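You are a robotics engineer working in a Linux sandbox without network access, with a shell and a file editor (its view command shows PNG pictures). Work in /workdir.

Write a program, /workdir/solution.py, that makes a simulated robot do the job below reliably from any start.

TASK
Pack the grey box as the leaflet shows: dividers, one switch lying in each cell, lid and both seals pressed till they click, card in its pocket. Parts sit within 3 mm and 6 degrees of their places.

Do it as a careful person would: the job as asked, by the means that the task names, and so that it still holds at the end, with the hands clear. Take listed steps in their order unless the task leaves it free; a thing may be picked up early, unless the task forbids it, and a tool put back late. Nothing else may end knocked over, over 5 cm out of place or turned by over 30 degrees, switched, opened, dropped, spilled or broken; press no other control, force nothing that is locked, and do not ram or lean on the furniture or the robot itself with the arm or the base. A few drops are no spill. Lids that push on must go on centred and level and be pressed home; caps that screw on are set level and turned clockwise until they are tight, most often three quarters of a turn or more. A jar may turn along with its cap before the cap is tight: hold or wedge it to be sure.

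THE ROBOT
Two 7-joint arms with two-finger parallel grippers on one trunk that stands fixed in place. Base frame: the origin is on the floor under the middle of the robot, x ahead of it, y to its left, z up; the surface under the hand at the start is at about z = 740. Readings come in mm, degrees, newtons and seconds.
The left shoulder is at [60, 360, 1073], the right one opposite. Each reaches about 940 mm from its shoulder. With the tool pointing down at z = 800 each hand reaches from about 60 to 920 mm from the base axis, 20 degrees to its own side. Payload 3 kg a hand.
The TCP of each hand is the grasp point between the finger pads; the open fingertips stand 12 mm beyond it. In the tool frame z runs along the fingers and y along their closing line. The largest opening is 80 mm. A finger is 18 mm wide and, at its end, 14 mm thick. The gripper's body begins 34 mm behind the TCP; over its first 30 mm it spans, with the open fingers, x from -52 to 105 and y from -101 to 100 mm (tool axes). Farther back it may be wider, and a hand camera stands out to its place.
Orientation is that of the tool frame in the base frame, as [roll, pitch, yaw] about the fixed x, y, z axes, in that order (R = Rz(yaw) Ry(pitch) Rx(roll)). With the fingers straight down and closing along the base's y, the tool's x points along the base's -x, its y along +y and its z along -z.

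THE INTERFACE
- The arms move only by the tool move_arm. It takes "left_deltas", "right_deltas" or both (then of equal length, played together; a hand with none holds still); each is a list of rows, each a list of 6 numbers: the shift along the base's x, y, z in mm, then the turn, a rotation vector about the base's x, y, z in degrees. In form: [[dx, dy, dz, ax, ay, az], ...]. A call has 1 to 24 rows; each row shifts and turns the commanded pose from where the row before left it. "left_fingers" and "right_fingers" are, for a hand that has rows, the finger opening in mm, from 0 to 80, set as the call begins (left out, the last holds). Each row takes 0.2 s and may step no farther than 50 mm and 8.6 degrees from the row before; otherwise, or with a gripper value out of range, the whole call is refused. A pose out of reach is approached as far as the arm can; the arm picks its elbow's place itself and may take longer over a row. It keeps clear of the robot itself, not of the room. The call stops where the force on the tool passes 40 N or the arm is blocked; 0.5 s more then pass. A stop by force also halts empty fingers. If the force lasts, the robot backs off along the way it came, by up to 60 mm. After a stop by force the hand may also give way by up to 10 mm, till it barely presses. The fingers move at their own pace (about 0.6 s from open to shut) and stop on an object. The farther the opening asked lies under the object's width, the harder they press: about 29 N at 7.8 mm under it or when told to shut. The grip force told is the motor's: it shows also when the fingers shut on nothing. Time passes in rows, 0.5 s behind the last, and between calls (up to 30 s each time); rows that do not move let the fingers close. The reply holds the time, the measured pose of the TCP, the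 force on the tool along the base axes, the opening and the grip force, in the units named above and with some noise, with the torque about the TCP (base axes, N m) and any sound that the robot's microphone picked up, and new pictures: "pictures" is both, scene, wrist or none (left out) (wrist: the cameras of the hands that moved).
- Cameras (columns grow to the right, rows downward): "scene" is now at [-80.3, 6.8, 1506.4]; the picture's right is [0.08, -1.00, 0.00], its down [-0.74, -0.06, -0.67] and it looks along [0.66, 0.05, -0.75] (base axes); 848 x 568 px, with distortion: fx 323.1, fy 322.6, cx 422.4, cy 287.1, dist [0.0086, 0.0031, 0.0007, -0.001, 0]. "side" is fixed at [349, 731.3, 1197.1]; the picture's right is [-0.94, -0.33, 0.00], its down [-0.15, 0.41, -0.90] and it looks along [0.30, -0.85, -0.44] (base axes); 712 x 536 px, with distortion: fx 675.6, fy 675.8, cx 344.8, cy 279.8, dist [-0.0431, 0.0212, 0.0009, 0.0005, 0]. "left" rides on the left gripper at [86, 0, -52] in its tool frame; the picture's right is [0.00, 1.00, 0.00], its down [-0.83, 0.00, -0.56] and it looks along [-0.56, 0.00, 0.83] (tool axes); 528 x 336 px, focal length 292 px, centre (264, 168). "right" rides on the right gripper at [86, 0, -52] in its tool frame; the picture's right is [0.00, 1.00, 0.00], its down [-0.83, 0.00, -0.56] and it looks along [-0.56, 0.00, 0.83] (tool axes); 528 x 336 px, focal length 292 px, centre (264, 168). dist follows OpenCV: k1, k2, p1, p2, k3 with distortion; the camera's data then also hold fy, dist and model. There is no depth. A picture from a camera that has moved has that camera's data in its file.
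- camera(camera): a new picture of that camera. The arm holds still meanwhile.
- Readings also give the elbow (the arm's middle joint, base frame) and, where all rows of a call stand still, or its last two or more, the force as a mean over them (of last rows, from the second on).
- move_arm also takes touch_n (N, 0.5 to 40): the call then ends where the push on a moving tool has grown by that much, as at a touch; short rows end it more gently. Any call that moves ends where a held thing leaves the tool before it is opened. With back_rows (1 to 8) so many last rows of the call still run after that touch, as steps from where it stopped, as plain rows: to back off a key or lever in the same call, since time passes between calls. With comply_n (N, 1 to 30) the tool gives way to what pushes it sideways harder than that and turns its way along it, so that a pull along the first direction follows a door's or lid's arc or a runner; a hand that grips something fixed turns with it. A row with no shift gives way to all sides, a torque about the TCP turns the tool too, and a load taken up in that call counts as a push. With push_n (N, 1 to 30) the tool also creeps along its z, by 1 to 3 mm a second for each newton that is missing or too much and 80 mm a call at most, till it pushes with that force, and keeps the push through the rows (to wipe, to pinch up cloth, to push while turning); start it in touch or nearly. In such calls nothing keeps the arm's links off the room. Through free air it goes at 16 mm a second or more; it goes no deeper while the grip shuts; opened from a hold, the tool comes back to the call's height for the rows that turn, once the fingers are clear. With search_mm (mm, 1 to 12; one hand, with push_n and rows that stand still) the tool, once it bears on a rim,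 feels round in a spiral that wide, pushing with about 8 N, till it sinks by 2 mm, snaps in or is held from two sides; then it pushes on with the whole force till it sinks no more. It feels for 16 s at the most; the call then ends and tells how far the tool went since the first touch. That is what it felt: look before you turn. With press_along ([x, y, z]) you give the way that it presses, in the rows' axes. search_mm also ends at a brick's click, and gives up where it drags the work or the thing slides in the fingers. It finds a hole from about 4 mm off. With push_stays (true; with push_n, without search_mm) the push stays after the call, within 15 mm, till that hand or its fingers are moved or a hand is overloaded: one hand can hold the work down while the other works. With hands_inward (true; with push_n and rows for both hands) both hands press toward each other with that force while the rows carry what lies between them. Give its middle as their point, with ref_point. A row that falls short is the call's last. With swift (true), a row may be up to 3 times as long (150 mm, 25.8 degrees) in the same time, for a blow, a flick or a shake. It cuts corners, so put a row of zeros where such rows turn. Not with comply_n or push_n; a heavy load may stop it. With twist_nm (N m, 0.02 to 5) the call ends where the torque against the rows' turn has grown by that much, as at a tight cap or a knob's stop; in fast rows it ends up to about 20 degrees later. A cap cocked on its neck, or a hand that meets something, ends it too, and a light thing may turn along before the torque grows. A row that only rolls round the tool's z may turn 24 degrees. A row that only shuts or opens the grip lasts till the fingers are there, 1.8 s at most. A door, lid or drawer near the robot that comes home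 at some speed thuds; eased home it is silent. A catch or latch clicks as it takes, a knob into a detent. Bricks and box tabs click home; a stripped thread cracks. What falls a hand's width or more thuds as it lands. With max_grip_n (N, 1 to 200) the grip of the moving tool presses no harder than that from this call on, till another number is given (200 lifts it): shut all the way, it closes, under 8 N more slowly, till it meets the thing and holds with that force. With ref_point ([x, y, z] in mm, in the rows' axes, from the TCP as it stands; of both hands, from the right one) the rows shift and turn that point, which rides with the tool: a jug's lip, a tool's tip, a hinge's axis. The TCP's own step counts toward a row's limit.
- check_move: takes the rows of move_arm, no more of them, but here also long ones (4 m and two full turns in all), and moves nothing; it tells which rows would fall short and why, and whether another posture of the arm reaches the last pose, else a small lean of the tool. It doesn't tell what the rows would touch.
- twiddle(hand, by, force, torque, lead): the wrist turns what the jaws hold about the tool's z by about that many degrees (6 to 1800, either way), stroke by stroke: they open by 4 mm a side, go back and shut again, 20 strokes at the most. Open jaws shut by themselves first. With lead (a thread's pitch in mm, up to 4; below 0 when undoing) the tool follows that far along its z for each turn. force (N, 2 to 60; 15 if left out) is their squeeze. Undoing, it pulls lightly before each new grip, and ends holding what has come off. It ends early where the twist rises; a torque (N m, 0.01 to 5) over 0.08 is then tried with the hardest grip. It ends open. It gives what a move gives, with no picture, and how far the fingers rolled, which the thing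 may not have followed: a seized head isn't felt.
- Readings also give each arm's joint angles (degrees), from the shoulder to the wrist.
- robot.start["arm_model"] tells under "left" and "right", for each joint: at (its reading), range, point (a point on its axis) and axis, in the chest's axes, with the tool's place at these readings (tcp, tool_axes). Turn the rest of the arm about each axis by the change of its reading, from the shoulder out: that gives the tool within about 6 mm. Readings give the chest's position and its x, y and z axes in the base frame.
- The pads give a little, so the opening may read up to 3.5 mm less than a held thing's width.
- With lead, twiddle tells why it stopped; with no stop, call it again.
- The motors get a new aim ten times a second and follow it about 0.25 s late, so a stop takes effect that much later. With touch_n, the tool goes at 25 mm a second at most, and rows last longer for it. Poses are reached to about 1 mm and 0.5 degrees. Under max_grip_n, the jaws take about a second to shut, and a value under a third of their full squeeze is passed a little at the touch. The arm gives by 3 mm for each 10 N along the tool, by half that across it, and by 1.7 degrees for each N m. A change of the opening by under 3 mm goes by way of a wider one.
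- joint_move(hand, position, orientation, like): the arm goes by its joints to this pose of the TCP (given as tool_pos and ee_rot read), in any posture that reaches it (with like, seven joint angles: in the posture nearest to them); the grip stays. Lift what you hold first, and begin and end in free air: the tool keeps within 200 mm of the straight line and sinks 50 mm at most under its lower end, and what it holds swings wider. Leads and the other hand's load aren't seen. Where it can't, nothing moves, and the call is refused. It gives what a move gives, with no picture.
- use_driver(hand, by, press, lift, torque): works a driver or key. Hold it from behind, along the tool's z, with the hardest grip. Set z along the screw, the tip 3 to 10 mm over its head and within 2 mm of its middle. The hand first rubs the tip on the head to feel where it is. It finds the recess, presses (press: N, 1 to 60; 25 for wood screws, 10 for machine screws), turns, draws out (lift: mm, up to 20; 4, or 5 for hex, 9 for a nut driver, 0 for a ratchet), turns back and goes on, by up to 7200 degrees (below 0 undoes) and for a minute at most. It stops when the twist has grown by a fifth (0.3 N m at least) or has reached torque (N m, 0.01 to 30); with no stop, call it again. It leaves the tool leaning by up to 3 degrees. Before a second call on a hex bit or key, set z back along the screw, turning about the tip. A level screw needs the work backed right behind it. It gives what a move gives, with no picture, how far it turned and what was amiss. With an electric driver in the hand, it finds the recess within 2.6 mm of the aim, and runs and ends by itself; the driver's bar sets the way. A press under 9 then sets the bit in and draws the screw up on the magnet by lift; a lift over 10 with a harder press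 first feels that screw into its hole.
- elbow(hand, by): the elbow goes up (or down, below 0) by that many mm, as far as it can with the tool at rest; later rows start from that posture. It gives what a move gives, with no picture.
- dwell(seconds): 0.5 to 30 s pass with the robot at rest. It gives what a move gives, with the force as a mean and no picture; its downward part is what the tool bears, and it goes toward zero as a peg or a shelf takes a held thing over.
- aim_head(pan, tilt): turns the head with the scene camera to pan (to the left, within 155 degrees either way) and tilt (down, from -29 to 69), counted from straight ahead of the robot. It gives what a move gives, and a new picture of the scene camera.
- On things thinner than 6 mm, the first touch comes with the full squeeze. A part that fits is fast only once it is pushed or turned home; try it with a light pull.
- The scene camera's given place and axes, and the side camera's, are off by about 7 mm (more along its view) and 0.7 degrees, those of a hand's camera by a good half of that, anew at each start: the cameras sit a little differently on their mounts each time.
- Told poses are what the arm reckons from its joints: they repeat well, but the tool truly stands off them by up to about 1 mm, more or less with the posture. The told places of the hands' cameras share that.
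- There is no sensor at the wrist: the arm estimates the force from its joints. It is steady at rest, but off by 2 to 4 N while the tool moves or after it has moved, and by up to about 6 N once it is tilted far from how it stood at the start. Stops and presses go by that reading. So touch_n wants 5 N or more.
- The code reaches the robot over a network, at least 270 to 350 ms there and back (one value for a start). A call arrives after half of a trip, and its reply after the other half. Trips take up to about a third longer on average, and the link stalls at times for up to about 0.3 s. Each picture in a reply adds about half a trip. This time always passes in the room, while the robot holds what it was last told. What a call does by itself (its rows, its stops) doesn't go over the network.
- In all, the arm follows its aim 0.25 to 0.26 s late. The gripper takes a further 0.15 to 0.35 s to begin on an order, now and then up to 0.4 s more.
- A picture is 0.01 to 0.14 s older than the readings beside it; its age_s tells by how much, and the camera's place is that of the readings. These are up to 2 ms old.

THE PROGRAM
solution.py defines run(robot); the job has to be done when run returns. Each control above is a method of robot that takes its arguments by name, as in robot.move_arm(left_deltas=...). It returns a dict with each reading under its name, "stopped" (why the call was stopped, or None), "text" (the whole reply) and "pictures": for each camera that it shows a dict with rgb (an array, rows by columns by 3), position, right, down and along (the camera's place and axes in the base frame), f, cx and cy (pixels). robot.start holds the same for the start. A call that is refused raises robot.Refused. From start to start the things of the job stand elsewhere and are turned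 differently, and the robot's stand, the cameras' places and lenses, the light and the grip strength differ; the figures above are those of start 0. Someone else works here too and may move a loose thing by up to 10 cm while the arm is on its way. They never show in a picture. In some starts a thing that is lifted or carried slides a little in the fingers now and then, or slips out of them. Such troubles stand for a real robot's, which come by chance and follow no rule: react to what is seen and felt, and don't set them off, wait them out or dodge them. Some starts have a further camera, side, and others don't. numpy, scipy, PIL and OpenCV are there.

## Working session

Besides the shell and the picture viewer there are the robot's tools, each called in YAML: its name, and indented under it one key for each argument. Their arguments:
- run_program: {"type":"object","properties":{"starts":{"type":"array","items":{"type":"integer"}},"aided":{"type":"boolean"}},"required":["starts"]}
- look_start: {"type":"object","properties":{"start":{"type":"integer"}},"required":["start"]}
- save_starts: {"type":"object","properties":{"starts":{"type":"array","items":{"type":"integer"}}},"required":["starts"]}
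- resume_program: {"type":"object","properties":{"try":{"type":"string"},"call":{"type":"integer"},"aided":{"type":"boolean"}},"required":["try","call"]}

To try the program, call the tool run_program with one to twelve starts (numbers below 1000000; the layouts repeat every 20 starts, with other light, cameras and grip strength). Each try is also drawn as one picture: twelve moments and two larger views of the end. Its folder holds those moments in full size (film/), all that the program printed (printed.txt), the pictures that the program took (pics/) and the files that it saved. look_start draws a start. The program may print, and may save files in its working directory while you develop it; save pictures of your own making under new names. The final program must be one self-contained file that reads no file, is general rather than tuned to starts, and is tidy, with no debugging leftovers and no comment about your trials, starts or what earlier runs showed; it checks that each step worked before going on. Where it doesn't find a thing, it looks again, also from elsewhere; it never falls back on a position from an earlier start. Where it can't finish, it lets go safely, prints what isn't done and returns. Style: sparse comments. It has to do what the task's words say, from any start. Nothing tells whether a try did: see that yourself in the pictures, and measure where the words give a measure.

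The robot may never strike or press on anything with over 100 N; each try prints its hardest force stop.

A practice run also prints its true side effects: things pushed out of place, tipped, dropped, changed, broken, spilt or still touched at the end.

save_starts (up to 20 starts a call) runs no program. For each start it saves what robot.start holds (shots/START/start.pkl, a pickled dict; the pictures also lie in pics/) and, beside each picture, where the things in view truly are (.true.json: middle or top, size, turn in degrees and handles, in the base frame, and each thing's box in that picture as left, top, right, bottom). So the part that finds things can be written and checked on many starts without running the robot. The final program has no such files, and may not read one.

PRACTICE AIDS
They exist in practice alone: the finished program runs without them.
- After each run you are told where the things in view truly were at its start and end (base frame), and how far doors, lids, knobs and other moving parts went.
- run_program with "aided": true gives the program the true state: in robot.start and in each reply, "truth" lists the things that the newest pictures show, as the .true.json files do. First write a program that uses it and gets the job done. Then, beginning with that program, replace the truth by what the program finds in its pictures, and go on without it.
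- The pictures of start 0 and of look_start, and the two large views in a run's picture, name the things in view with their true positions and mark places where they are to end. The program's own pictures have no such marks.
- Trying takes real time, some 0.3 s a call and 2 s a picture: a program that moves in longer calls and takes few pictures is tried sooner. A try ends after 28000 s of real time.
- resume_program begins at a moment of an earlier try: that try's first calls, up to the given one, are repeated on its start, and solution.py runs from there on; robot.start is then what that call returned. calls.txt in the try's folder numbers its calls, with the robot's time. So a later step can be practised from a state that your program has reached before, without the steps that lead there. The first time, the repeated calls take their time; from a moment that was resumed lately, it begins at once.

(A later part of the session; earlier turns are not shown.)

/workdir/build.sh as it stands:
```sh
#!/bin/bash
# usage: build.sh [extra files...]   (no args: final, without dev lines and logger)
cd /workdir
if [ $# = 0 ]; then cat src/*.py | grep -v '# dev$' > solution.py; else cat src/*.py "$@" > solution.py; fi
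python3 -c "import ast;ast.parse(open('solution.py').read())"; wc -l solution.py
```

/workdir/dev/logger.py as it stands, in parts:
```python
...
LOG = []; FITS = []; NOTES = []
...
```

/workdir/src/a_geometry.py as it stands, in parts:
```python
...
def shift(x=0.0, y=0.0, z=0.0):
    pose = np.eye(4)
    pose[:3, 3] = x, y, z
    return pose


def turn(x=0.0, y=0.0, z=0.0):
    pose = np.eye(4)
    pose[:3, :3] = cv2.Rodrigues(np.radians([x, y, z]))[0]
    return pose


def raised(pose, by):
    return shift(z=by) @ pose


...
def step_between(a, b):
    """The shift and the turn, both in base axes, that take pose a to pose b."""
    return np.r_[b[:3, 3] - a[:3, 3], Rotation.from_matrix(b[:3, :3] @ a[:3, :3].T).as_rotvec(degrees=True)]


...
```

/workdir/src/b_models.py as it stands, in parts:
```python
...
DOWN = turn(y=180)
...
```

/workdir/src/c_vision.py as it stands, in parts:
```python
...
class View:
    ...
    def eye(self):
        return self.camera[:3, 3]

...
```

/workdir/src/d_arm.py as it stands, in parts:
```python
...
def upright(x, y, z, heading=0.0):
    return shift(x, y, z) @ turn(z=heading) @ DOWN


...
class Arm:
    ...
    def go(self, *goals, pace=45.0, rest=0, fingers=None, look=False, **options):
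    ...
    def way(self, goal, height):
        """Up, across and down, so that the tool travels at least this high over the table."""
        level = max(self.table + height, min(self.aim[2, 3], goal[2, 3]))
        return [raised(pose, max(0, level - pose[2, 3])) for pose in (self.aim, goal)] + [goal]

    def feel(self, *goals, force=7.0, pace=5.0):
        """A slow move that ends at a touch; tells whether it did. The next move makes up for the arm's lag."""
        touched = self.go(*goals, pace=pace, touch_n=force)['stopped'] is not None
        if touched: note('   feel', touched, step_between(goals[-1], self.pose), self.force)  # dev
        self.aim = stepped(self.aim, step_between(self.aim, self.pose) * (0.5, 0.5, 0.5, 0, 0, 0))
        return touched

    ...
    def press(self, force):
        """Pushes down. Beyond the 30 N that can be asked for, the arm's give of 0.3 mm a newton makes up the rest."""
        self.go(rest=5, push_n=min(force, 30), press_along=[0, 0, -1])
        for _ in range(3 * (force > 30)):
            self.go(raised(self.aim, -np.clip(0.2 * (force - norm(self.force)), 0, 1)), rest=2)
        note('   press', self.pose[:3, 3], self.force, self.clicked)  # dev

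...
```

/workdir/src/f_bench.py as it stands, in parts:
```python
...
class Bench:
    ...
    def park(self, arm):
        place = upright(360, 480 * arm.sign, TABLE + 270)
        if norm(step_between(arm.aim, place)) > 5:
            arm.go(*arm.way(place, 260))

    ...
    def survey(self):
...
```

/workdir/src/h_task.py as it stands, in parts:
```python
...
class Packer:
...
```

View /workdir/pics/a.png

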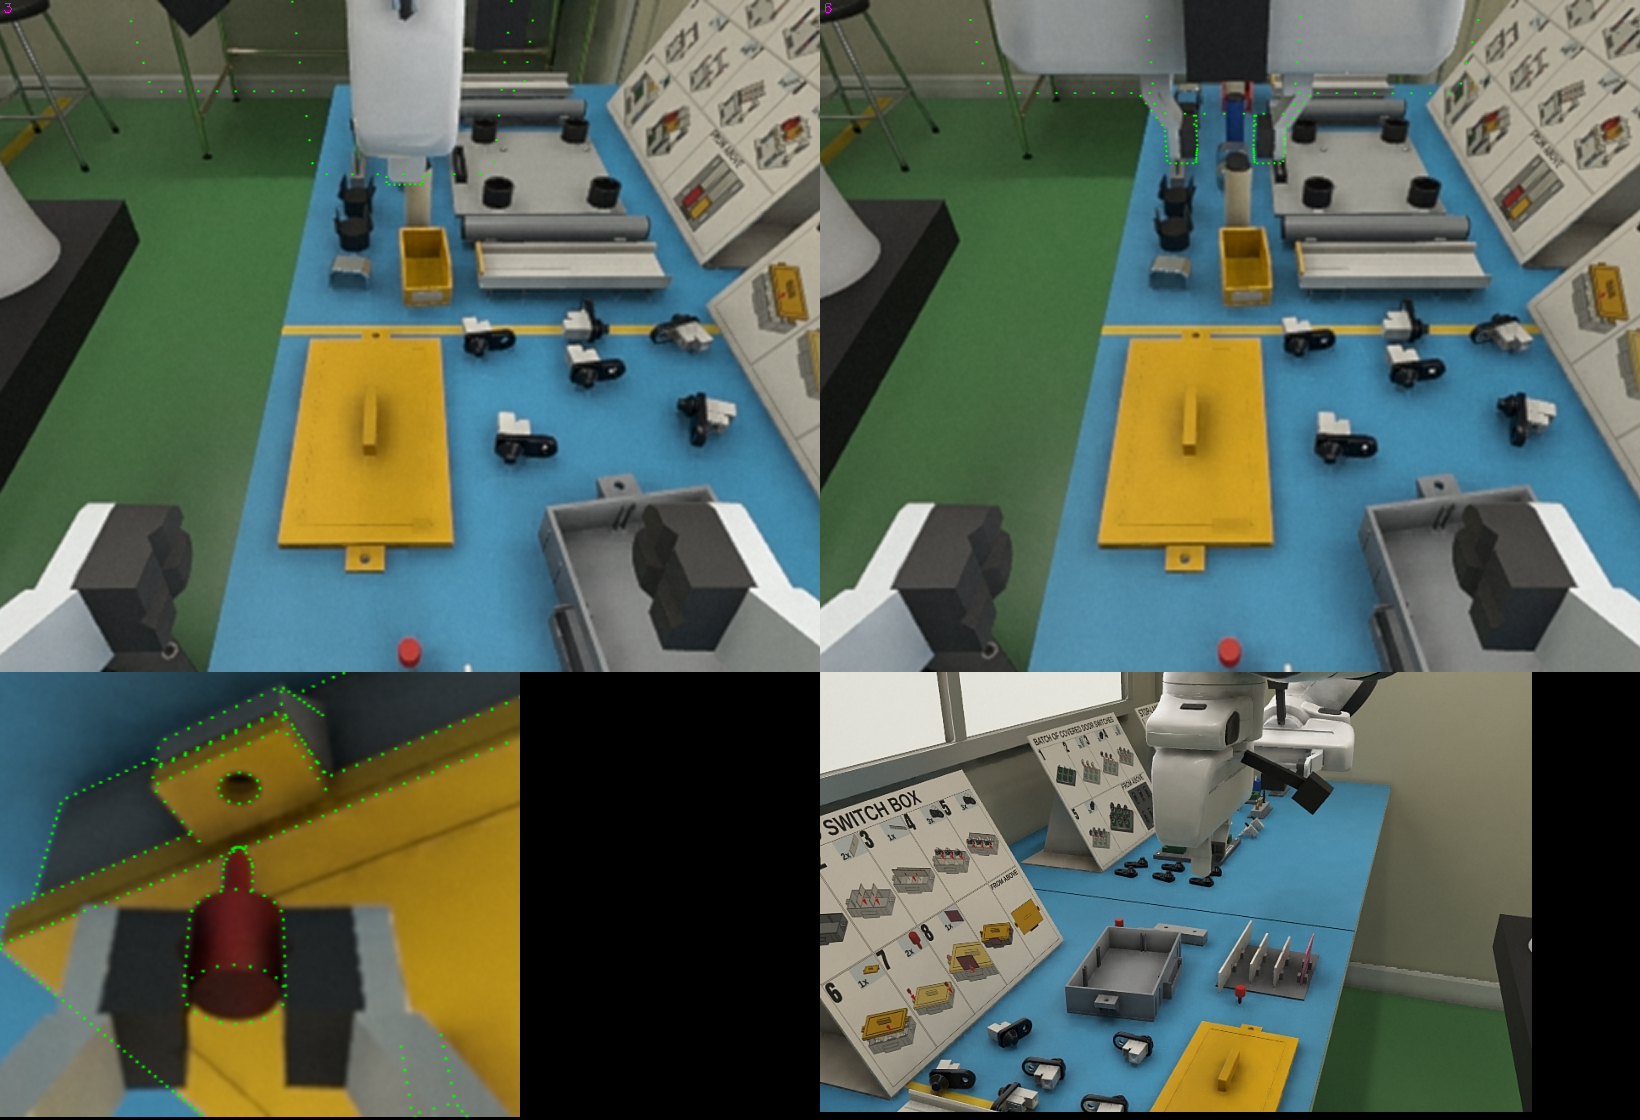

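```bash
cd /workdir && cat > dev/x4.py <<'EOF'
def _run(robot):
    P = Packer(robot); L, a = P.arms; P.bench.park(L)
    for name, R in (('cam up 68', turn(x=68) @ turn(z=-90)), ('cam up 74', turn(x=74) @ turn(z=-90)), ('cam down 45', turn(x=45) @ turn(z=90)), ('cam down 35', turn(x=35) @ turn(z=90)), ('roll 30', turn(x=30)), ('roll 45', turn(x=45)), ('roll -30', turn(x=30) @ turn(z=180)), ('straight', np.eye(4))):
        pose = shift(600, -275, 740) @ R @ DOWN
        a.go(*a.way(raised(pose, 70), 150), fingers=0); t = a.feel(raised(pose, 5), force=6); a.press(5)
        print(name, t, a.pose[:3, 3] - pose[:3, 3], step_between(pose, a.pose)[3:], a.force)
    print([(j['range']) for j in robot.start['arm_model']['left']['joints']] if 'joints' in robot.start['arm_model']['left'] else robot.start['arm_model']['left'].keys())
    for r in (760, 785, 795, 800, 805, 810, 815):
        pose = upright(60 + r, -340, 830, 0); a.go(*a.way(pose, 90), rest=3); print(r, step_between(pose, a.pose), a.force, LOG[-1][2]['right_joint angles'][3])
def _snapshot(): pass
EOF
./build.sh dev/logger.py dev/x4.py
```

```text
1533 solution.py
```

run_program:
  starts: [0]
  aided: true

```text
start 0: the program ran to its end; ended at 90 s after 35 calls; force stops 2, the hardest at 40 N; side effects: none; picture: runs/029_start0/film.png
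truly, at the start (base frame, mm): grey returnable box middle [678.0, -49.0, 760.0], turned -82.0 degrees; short divider middle [519.0, -148.0, 759.0], turned -90.0 degrees; short divider middle [485.0, -148.0, 759.0], turned -90.0 degrees; long divider middle [553.0, -148.0, 759.0], turned -90.0 degrees; finished switch middle [596.0, 233.0, 751.0], turned 8.0 degrees; finished switch middle [613.0, 116.0, 751.0], turned -4.0 degrees; finished switch middle [688.0, 195.0, 751.0], turned 8.0 degrees; finished switch middle [763.0, 133.0, 751.0], turned -108.0 degrees; finished switch middle [775.0, 236.0, 751.0], turned -161.0 degrees; finished switch middle [690.0, 257.0, 751.0], turned 89.0 degrees; pink kanban card middle [450.0, -148.0, 768.0], turned -90.0 degrees; yellow box lid middle [490.0, 132.0, 753.0], turned -90.0 degrees; red push seal middle [521.0, -42.0, 752.0], turned -18.0 degrees; red push seal middle [762.0, -198.0, 752.0], turned 172.0 degrees; second cover tip middle [690.0, -464.0, 758.0], slid to 0.0 (shut 0.0, open 4.0); small yellow bin middle [538.0, 328.0, 761.0], turned 3.0 degrees
truly, at the end (base frame, mm): grey returnable box middle [678.0, -49.0, 760.0], turned -82.0 degrees; short divider middle [519.0, -148.0, 759.0], turned -90.0 degrees; short divider middle [485.0, -148.0, 759.0], turned -90.0 degrees; long divider middle [553.0, -148.0, 759.0], turned -90.0 degrees; finished switch middle [596.0, 233.0, 751.0], turned 8.0 degrees; finished switch middle [613.0, 116.0, 751.0], turned -4.0 degrees; finished switch middle [688.0, 195.0, 751.0], turned 8.0 degrees; finished switch middle [763.0, 133.0, 751.0], turned -108.0 degrees; finished switch middle [775.0, 236.0, 751.0], turned -161.0 degrees; finished switch middle [690.0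, 257.0, 751.0], turned 89.0 degrees; pink kanban card middle [450.0, -148.0, 768.0], turned -90.0 degrees; yellow box lid middle [490.0, 132.0, 753.0], turned -90.0 degrees; red push seal middle [521.0, -42.0, 752.0], turned -18.0 degrees; red push seal middle [762.0, -198.0, 752.0], turned 172.0 degrees; sixth cover tip middle [850.0, -464.0, 758.0], slid to 0.0 (shut 0.0, open 4.0); black switch cover middle [863.0, -467.0, 748.0], turned -12.0 degrees
truly, parts that move: second cover tip slides from 0 (shut) to 4 (open) mm: 0 at the start, 0 to 0 on the way, 0 at the end; sixth cover tip slides from 0 (shut) to 4 (open) mm: 0 at the start, 0 to 0 on the way, 0 at the end; fourth cover tip slides from 0 (shut) to 4 (open) mm: 0 at the start, 0 to 0 on the way, 0 at the end
cam up 68 True [-0.4 -0.5 30.3] [-0.7  -0.08 -0.08] [-1.4  3.1  5. ]
cam up 74 True [-0.3  0.1 36.8] [-0.6  -0.06 -0.19] [-1.8  1.   4.8]
cam down 45 True [ 0.2  0.3 31.4] [-0.8  -0.07 -0.17] [-1.3  2.9  4.2]
cam down 35 True [-0.2  1.  15.3] [ 0.1 -0.  -0.1] [-1.1  3.3  4.8]
roll 30 True [-0.6 -0.8 17.5] [-0.  -0.1 -0.1] [-2.1  0.8  5.1]
roll 45 True [ 0.1  0.8 40.7] [-0.7  0.1 -0.1] [-2.2  2.1  4.8]
roll -30 True [ 0.1  0.1 18.1] [ 0.3 -0.1 -0.2] [-0.7  0.4  4.1]
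straight True [ 0.   0.3 12.4] [-0.1 -0.   0.1] [-2.7 -1.3  4.7]
dict_keys(['at', 'range', 'point', 'axis', 'slides', 'tcp', 'tool_axes'])
760 [ 0.1 -0.3 -2.5 -0.2 -0.   0.1] [-0.5  0.6  1.4] 68.0
785 [-0.3  0.1  0.3 -0.2  0.  -0. ] [-0.5 -0.5  0. ] 55.0
795 [ 0.5 -0.5  0.1 -0.2  0.  -0. ] [-0.5  0.6 -0.9] 46.7
800 [ 0.1 -0.3  0.4 -0.2 -0.   0.1] [0.  1.1 1.8] 41.8
805 [-0.1  0.1  0.3 -0.2 -0.   0.1] [-0.3  0.3  1.8] 33.5
810 [-3.9  0.1  0.4 -0.2  0.  -0. ] [-0.1  1.5  0.8] 26.4
815 [-9.   0.   0.4 -0.2  0.  -0. ] [-0.4  1.3  0.8] 26.4

cpu 0 s, calls 36
```

```bash
cd /workdir && cat > dev/x4.py <<'EOF'
def _run(robot):
    P = Packer(robot); P.bench.survey(); robot.dwell(seconds=0.5); print([p.kind.name[:2] for p in P.bench.parts])
EOF
./build.sh dev/logger.py dev/x4.py
```

```text
1525 solution.py
```

run_program:
  starts: [10,11,12,14,17,18,19]
  aided: true

```text
start 10: the program ran to its end; ended at 72 s after 16 calls; force stops 0; side effects: none; picture: runs/030_start10/film.png
truly, at the start (base frame, mm): grey returnable box middle [578.0, -8.0, 760.0], turned -93.0 degrees; short divider middle [419.0, -98.0, 759.0], turned -90.0 degrees; short divider middle [385.0, -98.0, 759.0], turned -90.0 degrees; long divider middle [453.0, -98.0, 759.0], turned -90.0 degrees; finished switch middle [521.0, 268.0, 751.0], turned 15.0 degrees; finished switch middle [518.0, 175.0, 751.0], turned 6.0 degrees; finished switch middle [606.0, 267.0, 751.0], turned -4.0 degrees; finished switch middle [598.0, 197.0, 751.0], turned -9.0 degrees; finished switch middle [768.0, 299.0, 751.0], turned -92.0 degrees; finished switch middle [707.0, 78.0, 751.0], turned 93.0 degrees; pink kanban card middle [350.0, -98.0, 768.0], turned -90.0 degrees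; yellow box lid middle [392.0, 153.0, 753.0], turned -87.0 degrees; red push seal middle [300.0, -81.0, 752.0], turned 121.0 degrees; red push seal middle [349.0, -221.0, 752.0], turned 104.0 degrees; small yellow bin middle [438.0, 378.0, 761.0], turned 3.0 degrees; white glide track middle [588.0, 373.0, 759.0], turned -90.0 degrees
truly, at the end (base frame, mm): grey returnable box middle [578.0, -8.0, 760.0], turned -93.0 degrees; short divider middle [419.0, -98.0, 759.0], turned -90.0 degrees; short divider middle [385.0, -98.0, 759.0], turned -90.0 degrees; long divider middle [453.0, -98.0, 759.0], turned -90.0 degrees; finished switch middle [521.0, 268.0, 751.0], turned 15.0 degrees; finished switch middle [518.0, 175.0, 751.0], turned 6.0 degrees; finished switch middle [606.0, 267.0, 751.0], turned -4.0 degrees; finished switch middle [598.0, 197.0, 751.0], turned -9.0 degrees; finished switch middle [768.0, 299.0, 751.0], turned -92.0 degrees; finished switch middle [707.0, 78.0, 751.0], turned 93.0 degrees; pink kanban card middle [350.0, -98.0, 768.0], turned -90.0 degrees; yellow box lid middle [392.0, 153.0, 753.0], turned -87.0 degrees; red push seal middle [300.0, -81.0, 752.0], turned 121.0 degrees; red push seal middle [349.0, -221.0, 752.0], turned 104.0 degrees; steel pipe clip middle [360.0, 378.0, 753.0], turned -97.0 degrees; small yellow bin middle [438.0, 378.0, 761.0], turned 3.0 degrees
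truly, parts that move: first cover tip slides from 0 (shut) to 4 (open) mm: 0 at the start, 0 to 0 on the way, 0 at the end
['ca', 'sh', 'sh', 'lo', 'li', 'sw', 'sw', 'sw', 'se', 'se', 'sw', 'sw', 'sw']

cpu 24 s, calls 17

start 11: the program ran to its end; ended at 73 s after 16 calls; force stops 0; side effects: none; picture: runs/030_start11/film.png
truly, at the start (base frame, mm): grey returnable box middle [556.0, 56.0, 760.0], turned -91.0 degrees; short divider middle [419.0, -48.0, 759.0], turned -90.0 degrees; short divider middle [385.0, -48.0, 759.0], turned -90.0 degrees; long divider middle [453.0, -48.0, 759.0], turned -90.0 degrees; finished switch middle [581.0, 306.0, 751.0], turned -14.0 degrees; finished switch middle [730.0, 339.0, 751.0], turned -84.0 degrees; finished switch middle [693.0, 131.0, 751.0], turned 178.0 degrees; finished switch middle [512.0, 236.0, 751.0], turned -4.0 degrees; finished switch middle [661.0, 306.0, 751.0], turned -10.0 degrees; finished switch middle [683.0, 217.0, 751.0], turned -29.0 degrees; pink kanban card middle [350.0, -48.0, 768.0], turned -90.0 degrees; yellow box lid middle [394.0, 215.0, 753.0], turned -93.0 degrees; red push seal middle [522.0, -201.0, 752.0], turned 168.0 degrees; red push seal middle [518.0, -154.0, 752.0], turned -137.0 degrees; second cover tip middle [590.0, -364.0, 758.0], slid to 0.0 (shut 0.0, open 4.0); black switch cover middle [604.0, -366.0, 748.0], turned -9.0 degrees
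truly, at the end (base frame, mm): grey returnable box middle [556.0, 56.0, 760.0], turned -91.0 degrees; short divider middle [419.0, -48.0, 759.0], turned -90.0 degrees; short divider middle [385.0, -48.0, 759.0], turned -90.0 degrees; long divider middle [453.0, -48.0, 759.0], turned -90.0 degrees; finished switch middle [581.0, 306.0, 751.0], turned -14.0 degrees; finished switch middle [730.0, 339.0, 751.0], turned -84.0 degrees; finished switch middle [693.0, 131.0, 751.0], turned 178.0 degrees; finished switch middle [512.0, 236.0, 751.0], turned -4.0 degrees; finished switch middle [661.0, 306.0, 751.0], turned -10.0 degrees; finished switch middle [683.0, 217.0, 751.0], turned -29.0 degrees; pink kanban card middle [350.0, -48.0, 768.0], turned -90.0 degrees; yellow box lid middle [394.0, 215.0, 753.0], turned -93.0 degrees; red push seal middle [522.0, -201.0, 752.0], turned 168.0 degrees; red push seal middle [518.0, -154.0, 752.0], turned -137.0 degrees; steel pipe clip middle [360.0, 428.0, 753.0], turned -97.0 degrees; small yellow bin middle [438.0, 428.0, 761.0], turned 3.0 degrees
truly, parts that move: second cover tip slides from 0 (shut) to 4 (open) mm: 0 at the start, 0 to 0 on the way, 0 at the end; first cover tip slides from 0 (shut) to 4 (open) mm: 0 at the start, 0 to 0 on the way, 0 at the end
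['ca', 'sh', 'sh', 'lo', 'sw', 'sw', 'li', 'sw', 'sw', 'se', 'se', 'sw', 'sw']

cpu 25 s, calls 17

start 12: the program ran to its end; ended at 75 s after 16 calls; force stops 0; side effects: none; picture: runs/030_start12/film.png
truly, at the start (base frame, mm): grey returnable box middle [552.0, -6.0, 760.0], turned -87.0 degrees; short divider middle [419.0, -98.0, 759.0], turned -90.0 degrees; short divider middle [385.0, -98.0, 759.0], turned -90.0 degrees; long divider middle [453.0, -98.0, 759.0], turned -90.0 degrees; finished switch middle [514.0, 275.0, 751.0], turned -9.0 degrees; finished switch middle [698.0, 68.0, 751.0], turned -71.0 degrees; finished switch middle [602.0, 257.0, 751.0], turned 24.0 degrees; finished switch middle [524.0, 203.0, 751.0], turned -12.0 degrees; finished switch middle [691.0, 156.0, 751.0], turned -114.0 degrees; finished switch middle [669.0, -187.0, 751.0], turned -86.0 degrees; pink kanban card middle [350.0, -98.0, 768.0], turned -90.0 degrees; yellow box lid middle [389.0, 145.0, 753.0], turned -96.0 degrees; red push seal middle [528.0, -203.0, 752.0], turned 6.0 degrees; red push seal middle [444.0, -231.0, 752.0], turned 31.0 degrees; white glide track middle [588.0, 373.0, 759.0], turned -90.0 degrees; grey pipe rail middle [586.0, 450.0, 760.0], turned 0.0 degrees
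truly, at the end (base frame, mm): grey returnable box middle [552.0, -6.0, 760.0], turned -87.0 degrees; short divider middle [419.0, -98.0, 759.0], turned -90.0 degrees; short divider middle [385.0, -98.0, 759.0], turned -90.0 degrees; long divider middle [453.0, -98.0, 759.0], turned -90.0 degrees; finished switch middle [514.0, 275.0, 751.0], turned -9.0 degrees; finished switch middle [698.0, 68.0, 751.0], turned -71.0 degrees; finished switch middle [602.0, 257.0, 751.0], turned 24.0 degrees; finished switch middle [524.0, 203.0, 751.0], turned -12.0 degrees; finished switch middle [691.0, 156.0, 751.0], turned -114.0 degrees; finished switch middle [669.0, -187.0, 751.0], turned -86.0 degrees; pink kanban card middle [350.0, -98.0, 768.0], turned -90.0 degrees; yellow box lid middle [389.0, 145.0, 753.0], turned -96.0 degrees; red push seal middle [528.0, -203.0, 752.0], turned 6.0 degrees; red push seal middle [444.0, -231.0, 752.0], turned 31.0 degrees; steel pipe clip middle [360.0, 378.0, 753.0], turned -97.0 degrees; small yellow bin middle [438.0, 378.0, 761.0], turned 3.0 degrees
truly, parts that move: first cover tip slides from 0 (shut) to 4 (open) mm: 0 at the start, 0 to 0 on the way, 0 at the end
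['ca', 'sh', 'sh', 'lo', 'sw', 'sw', 'sw', 'li', 'sw', 'se', 'se', 'sw', 'sw']

cpu 25 s, calls 17

start 14: the program ran to its end; ended at 75 s after 16 calls; force stops 0; side effects: none; picture: runs/030_start14/film.png
truly, at the start (base frame, mm): grey returnable box middle [500.0, 6.0, 760.0], turned -90.0 degrees; short divider middle [369.0, -98.0, 759.0], turned -90.0 degrees; short divider middle [335.0, -98.0, 759.0], turned -90.0 degrees; long divider middle [403.0, -98.0, 759.0], turned -90.0 degrees; finished switch middle [462.0, 239.0, 751.0], turned 124.0 degrees; finished switch middle [323.0, 33.0, 751.0], turned 122.0 degrees; finished switch middle [463.0, 164.0, 751.0], turned 175.0 degrees; finished switch middle [729.0, 248.0, 751.0], turned 27.0 degrees; finished switch middle [610.0, 284.0, 751.0], turned 146.0 degrees; finished switch middle [547.0, 179.0, 751.0], turned 59.0 degrees; pink kanban card middle [300.0, -98.0, 768.0], turned -90.0 degrees; yellow box lid middle [326.0, 203.0, 753.0], turned 92.0 degrees; red push seal middle [590.0, -14.0, 752.0], turned 28.0 degrees; red push seal middle [658.0, 32.0, 752.0], turned -73.0 degrees; white glide track middle [538.0, 373.0, 759.0], turned -90.0 degrees; leaflet middle [809.0, -32.0, 873.0], turned -96.0 degrees
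truly, at the end (base frame, mm): grey returnable box middle [500.0, 6.0, 760.0], turned -90.0 degrees; short divider middle [369.0, -98.0, 759.0], turned -90.0 degrees; short divider middle [335.0, -98.0, 759.0], turned -90.0 degrees; long divider middle [403.0, -98.0, 759.0], turned -90.0 degrees; finished switch middle [462.0, 239.0, 751.0], turned 124.0 degrees; finished switch middle [323.0, 33.0, 751.0], turned 122.0 degrees; finished switch middle [463.0, 164.0, 751.0], turned 175.0 degrees; finished switch middle [729.0, 248.0, 751.0], turned 27.0 degrees; finished switch middle [610.0, 284.0, 751.0], turned 146.0 degrees; finished switch middle [547.0, 179.0, 751.0], turned 59.0 degrees; pink kanban card middle [300.0, -98.0, 768.0], turned -90.0 degrees; yellow box lid middle [326.0, 203.0, 753.0], turned 92.0 degrees; red push seal middle [590.0, -14.0, 752.0], turned 28.0 degrees; red push seal middle [658.0, 32.0, 752.0], turned -73.0 degrees; first cover tip middle [540.0, -478.0, 758.0], slid to 0.0 (shut 0.0, open 4.0); second cover tip middle [540.0, -414.0, 758.0], slid to 0.0 (shut 0.0, open 4.0)
truly, parts that move: first cover tip slides from 0 (shut) to 4 (open) mm: 0 at the start, 0 to 0 on the way, 0 at the end; second cover tip slides from 0 (shut) to 4 (open) mm: 0 at the start, 0 to 0 on the way, 0 at the end
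['ca', 'sh', 'sh', 'lo', 'se', 'li', 'sw', 'sw', 'sw', 'se', 'sw', 'sw', 'sw']

cpu 25 s, calls 17

start 17: the program ran to its end; ended at 73 s after 16 calls; force stops 0; side effects: none; picture: runs/030_start17/film.png
truly, at the start (base frame, mm): grey returnable box middle [664.0, -46.0, 760.0], turned -90.0 degrees; short divider middle [519.0, -148.0, 759.0], turned -90.0 degrees; short divider middle [485.0, -148.0, 759.0], turned -90.0 degrees; long divider middle [553.0, -148.0, 759.0], turned -90.0 degrees; finished switch middle [616.0, 223.0, 751.0], turned 94.0 degrees; finished switch middle [795.0, -91.0, 751.0], turned -154.0 degrees; finished switch middle [680.0, 191.0, 751.0], turned 0.0 degrees; finished switch middle [661.0, 116.0, 751.0], turned -157.0 degrees; finished switch middle [799.0, 227.0, 751.0], turned 172.0 degrees; finished switch middle [796.0, 78.0, 751.0], turned 21.0 degrees; pink kanban card middle [450.0, -148.0, 768.0], turned -90.0 degrees; yellow box lid middle [504.0, 122.0, 753.0], turned -88.0 degrees; red push seal middle [682.0, -267.0, 752.0], turned -42.0 degrees; red push seal middle [461.0, -47.0, 752.0], turned -99.0 degrees; white glide track middle [688.0, 323.0, 759.0], turned -90.0 degrees; second cover tip middle [690.0, -464.0, 758.0], slid to 0.0 (shut 0.0, open 4.0)
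truly, at the end (base frame, mm): grey returnable box middle [664.0, -46.0, 760.0], turned -90.0 degrees; short divider middle [519.0, -148.0, 759.0], turned -90.0 degrees; short divider middle [485.0, -148.0, 759.0], turned -90.0 degrees; long divider middle [553.0, -148.0, 759.0], turned -90.0 degrees; finished switch middle [616.0, 223.0, 751.0], turned 94.0 degrees; finished switch middle [795.0, -91.0, 751.0], turned -154.0 degrees; finished switch middle [680.0, 191.0, 751.0], turned 0.0 degrees; finished switch middle [661.0, 116.0, 751.0], turned -157.0 degrees; finished switch middle [799.0, 227.0, 751.0], turned 172.0 degrees; finished switch middle [796.0, 78.0, 751.0], turned 21.0 degrees; pink kanban card middle [450.0, -148.0, 768.0], turned -90.0 degrees; yellow box lid middle [504.0, 122.0, 753.0], turned -88.0 degrees; red push seal middle [682.0, -267.0, 752.0], turned -42.0 degrees; red push seal middle [461.0, -47.0, 752.0], turned -99.0 degrees; steel pipe clip middle [460.0, 328.0, 753.0], turned -97.0 degrees; small yellow bin middle [538.0, 328.0, 761.0], turned 3.0 degrees
truly, parts that move: second cover tip slides from 0 (shut) to 4 (open) mm: 0 at the start, 0 to 0 on the way, 0 at the end
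['ca', 'sh', 'sh', 'lo', 'sw', 'li', 'sw', 'sw', 'sw', 'se', 'se', 'sw', 'sw']

cpu 25 s, calls 17

start 18: the program ran to its end; ended at 77 s after 16 calls; force stops 0; side effects: none; picture: runs/030_start18/film.png
truly, at the start (base frame, mm): grey returnable box middle [514.0, -146.0, 760.0], turned -90.0 degrees; short divider middle [369.0, -248.0, 759.0], turned -90.0 degrees; short divider middle [335.0, -248.0, 759.0], turned -90.0 degrees; long divider middle [403.0, -248.0, 759.0], turned -90.0 degrees; finished switch middle [490.0, 100.0, 751.0], turned -133.0 degrees; finished switch middle [603.0, -330.0, 751.0], turned -179.0 degrees; finished switch middle [606.0, 96.0, 751.0], turned 57.0 degrees; finished switch middle [514.0, 30.0, 751.0], turned -2.0 degrees; finished switch middle [716.0, 118.0, 751.0], turned 80.0 degrees; finished switch middle [631.0, -101.0, 751.0], turned -110.0 degrees; pink kanban card middle [300.0, -248.0, 768.0], turned -90.0 degrees; yellow box lid middle [356.0, 26.0, 753.0], turned -95.0 degrees; red push seal middle [381.0, -131.0, 752.0], turned -175.0 degrees; red push seal middle [480.0, -376.0, 752.0], turned 9.0 degrees; white glide track middle [538.0, 223.0, 759.0], turned -90.0 degrees; small yellow bin middle [388.0, 228.0, 761.0], turned 3.0 degrees
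truly, at the end (base frame, mm): grey returnable box middle [514.0, -146.0, 760.0], turned -90.0 degrees; short divider middle [369.0, -248.0, 759.0], turned -90.0 degrees; short divider middle [335.0, -248.0, 759.0], turned -90.0 degrees; long divider middle [403.0, -248.0, 759.0], turned -90.0 degrees; finished switch middle [490.0, 100.0, 751.0], turned -133.0 degrees; finished switch middle [603.0, -330.0, 751.0], turned -179.0 degrees; finished switch middle [606.0, 96.0, 751.0], turned 57.0 degrees; finished switch middle [514.0, 30.0, 751.0], turned -2.0 degrees; finished switch middle [716.0, 118.0, 751.0], turned 80.0 degrees; finished switch middle [631.0, -101.0, 751.0], turned -110.0 degrees; pink kanban card middle [300.0, -248.0, 768.0], turned -90.0 degrees; yellow box lid middle [356.0, 26.0, 753.0], turned -95.0 degrees; red push seal middle [381.0, -131.0, 752.0], turned -175.0 degrees; red push seal middle [480.0, -376.0, 752.0], turned 9.0 degrees; steel pipe clip middle [310.0, 228.0, 753.0], turned -97.0 degrees; second cover tip middle [540.0, -564.0, 758.0], slid to 0.0 (shut 0.0, open 4.0)
truly, parts that move: second cover tip slides from 0 (shut) to 4 (open) mm: 0 at the start, 0 to 0 on the way, 0 at the end
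['ca', 'sh', 'sh', 'lo', 'sw', 'sw', 'li', 'sw', 'sw', 'sw', 'se', 'se', 'sw']

cpu 26 s, calls 17

start 19: the program ran to its end; ended at 74 s after 16 calls; force stops 0; side effects: none; picture: runs/030_start19/film.png
truly, at the start (base frame, mm): grey returnable box middle [725.0, -158.0, 760.0], turned -79.0 degrees; short divider middle [519.0, -248.0, 759.0], turned -90.0 degrees; short divider middle [485.0, -248.0, 759.0], turned -90.0 degrees; long divider middle [553.0, -248.0, 759.0], turned -90.0 degrees; finished switch middle [616.0, 95.0, 751.0], turned -4.0 degrees; finished switch middle [617.0, 15.0, 751.0], turned -2.0 degrees; finished switch middle [694.0, 86.0, 751.0], turned 1.0 degrees; finished switch middle [706.0, 13.0, 751.0], turned -1.0 degrees; finished switch middle [843.0, 179.0, 751.0], turned 94.0 degrees; finished switch middle [780.0, 107.0, 751.0], turned 81.0 degrees; pink kanban card middle [450.0, -248.0, 768.0], turned -90.0 degrees; yellow box lid middle [499.0, 20.0, 753.0], turned -90.0 degrees; red push seal middle [474.0, -134.0, 752.0], turned -110.0 degrees; red push seal middle [639.0, -335.0, 752.0], turned 140.0 degrees; long cream post middle [532.0, 310.0, 787.0], turned -90.0 degrees; small yellow bin middle [538.0, 228.0, 761.0], turned 3.0 degrees
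truly, at the end (base frame, mm): grey returnable box middle [725.0, -158.0, 760.0], turned -79.0 degrees; short divider middle [519.0, -248.0, 759.0], turned -90.0 degrees; short divider middle [485.0, -248.0, 759.0], turned -90.0 degrees; long divider middle [553.0, -248.0, 759.0], turned -90.0 degrees; finished switch middle [616.0, 95.0, 751.0], turned -4.0 degrees; finished switch middle [617.0, 15.0, 751.0], turned -2.0 degrees; finished switch middle [694.0, 86.0, 751.0], turned 1.0 degrees; finished switch middle [706.0, 13.0, 751.0], turned -1.0 degrees; finished switch middle [843.0, 179.0, 751.0], turned 94.0 degrees; finished switch middle [780.0, 107.0, 751.0], turned 81.0 degrees; pink kanban card middle [450.0, -248.0, 768.0], turned -90.0 degrees; yellow box lid middle [499.0, 20.0, 753.0], turned -90.0 degrees; red push seal middle [474.0, -134.0, 752.0], turned -110.0 degrees; red push seal middle [639.0, -335.0, 752.0], turned 140.0 degrees; steel pipe clip middle [460.0, 228.0, 753.0], turned -97.0 degrees; small yellow bin middle [538.0, 228.0, 761.0], turned 3.0 degrees
['ca', 'sh', 'sh', 'lo', 'sw', 'sw', 'sw', 'se', 'se', 'sw', 'sw', 'sw', 'li']

cpu 25 s, calls 17
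```

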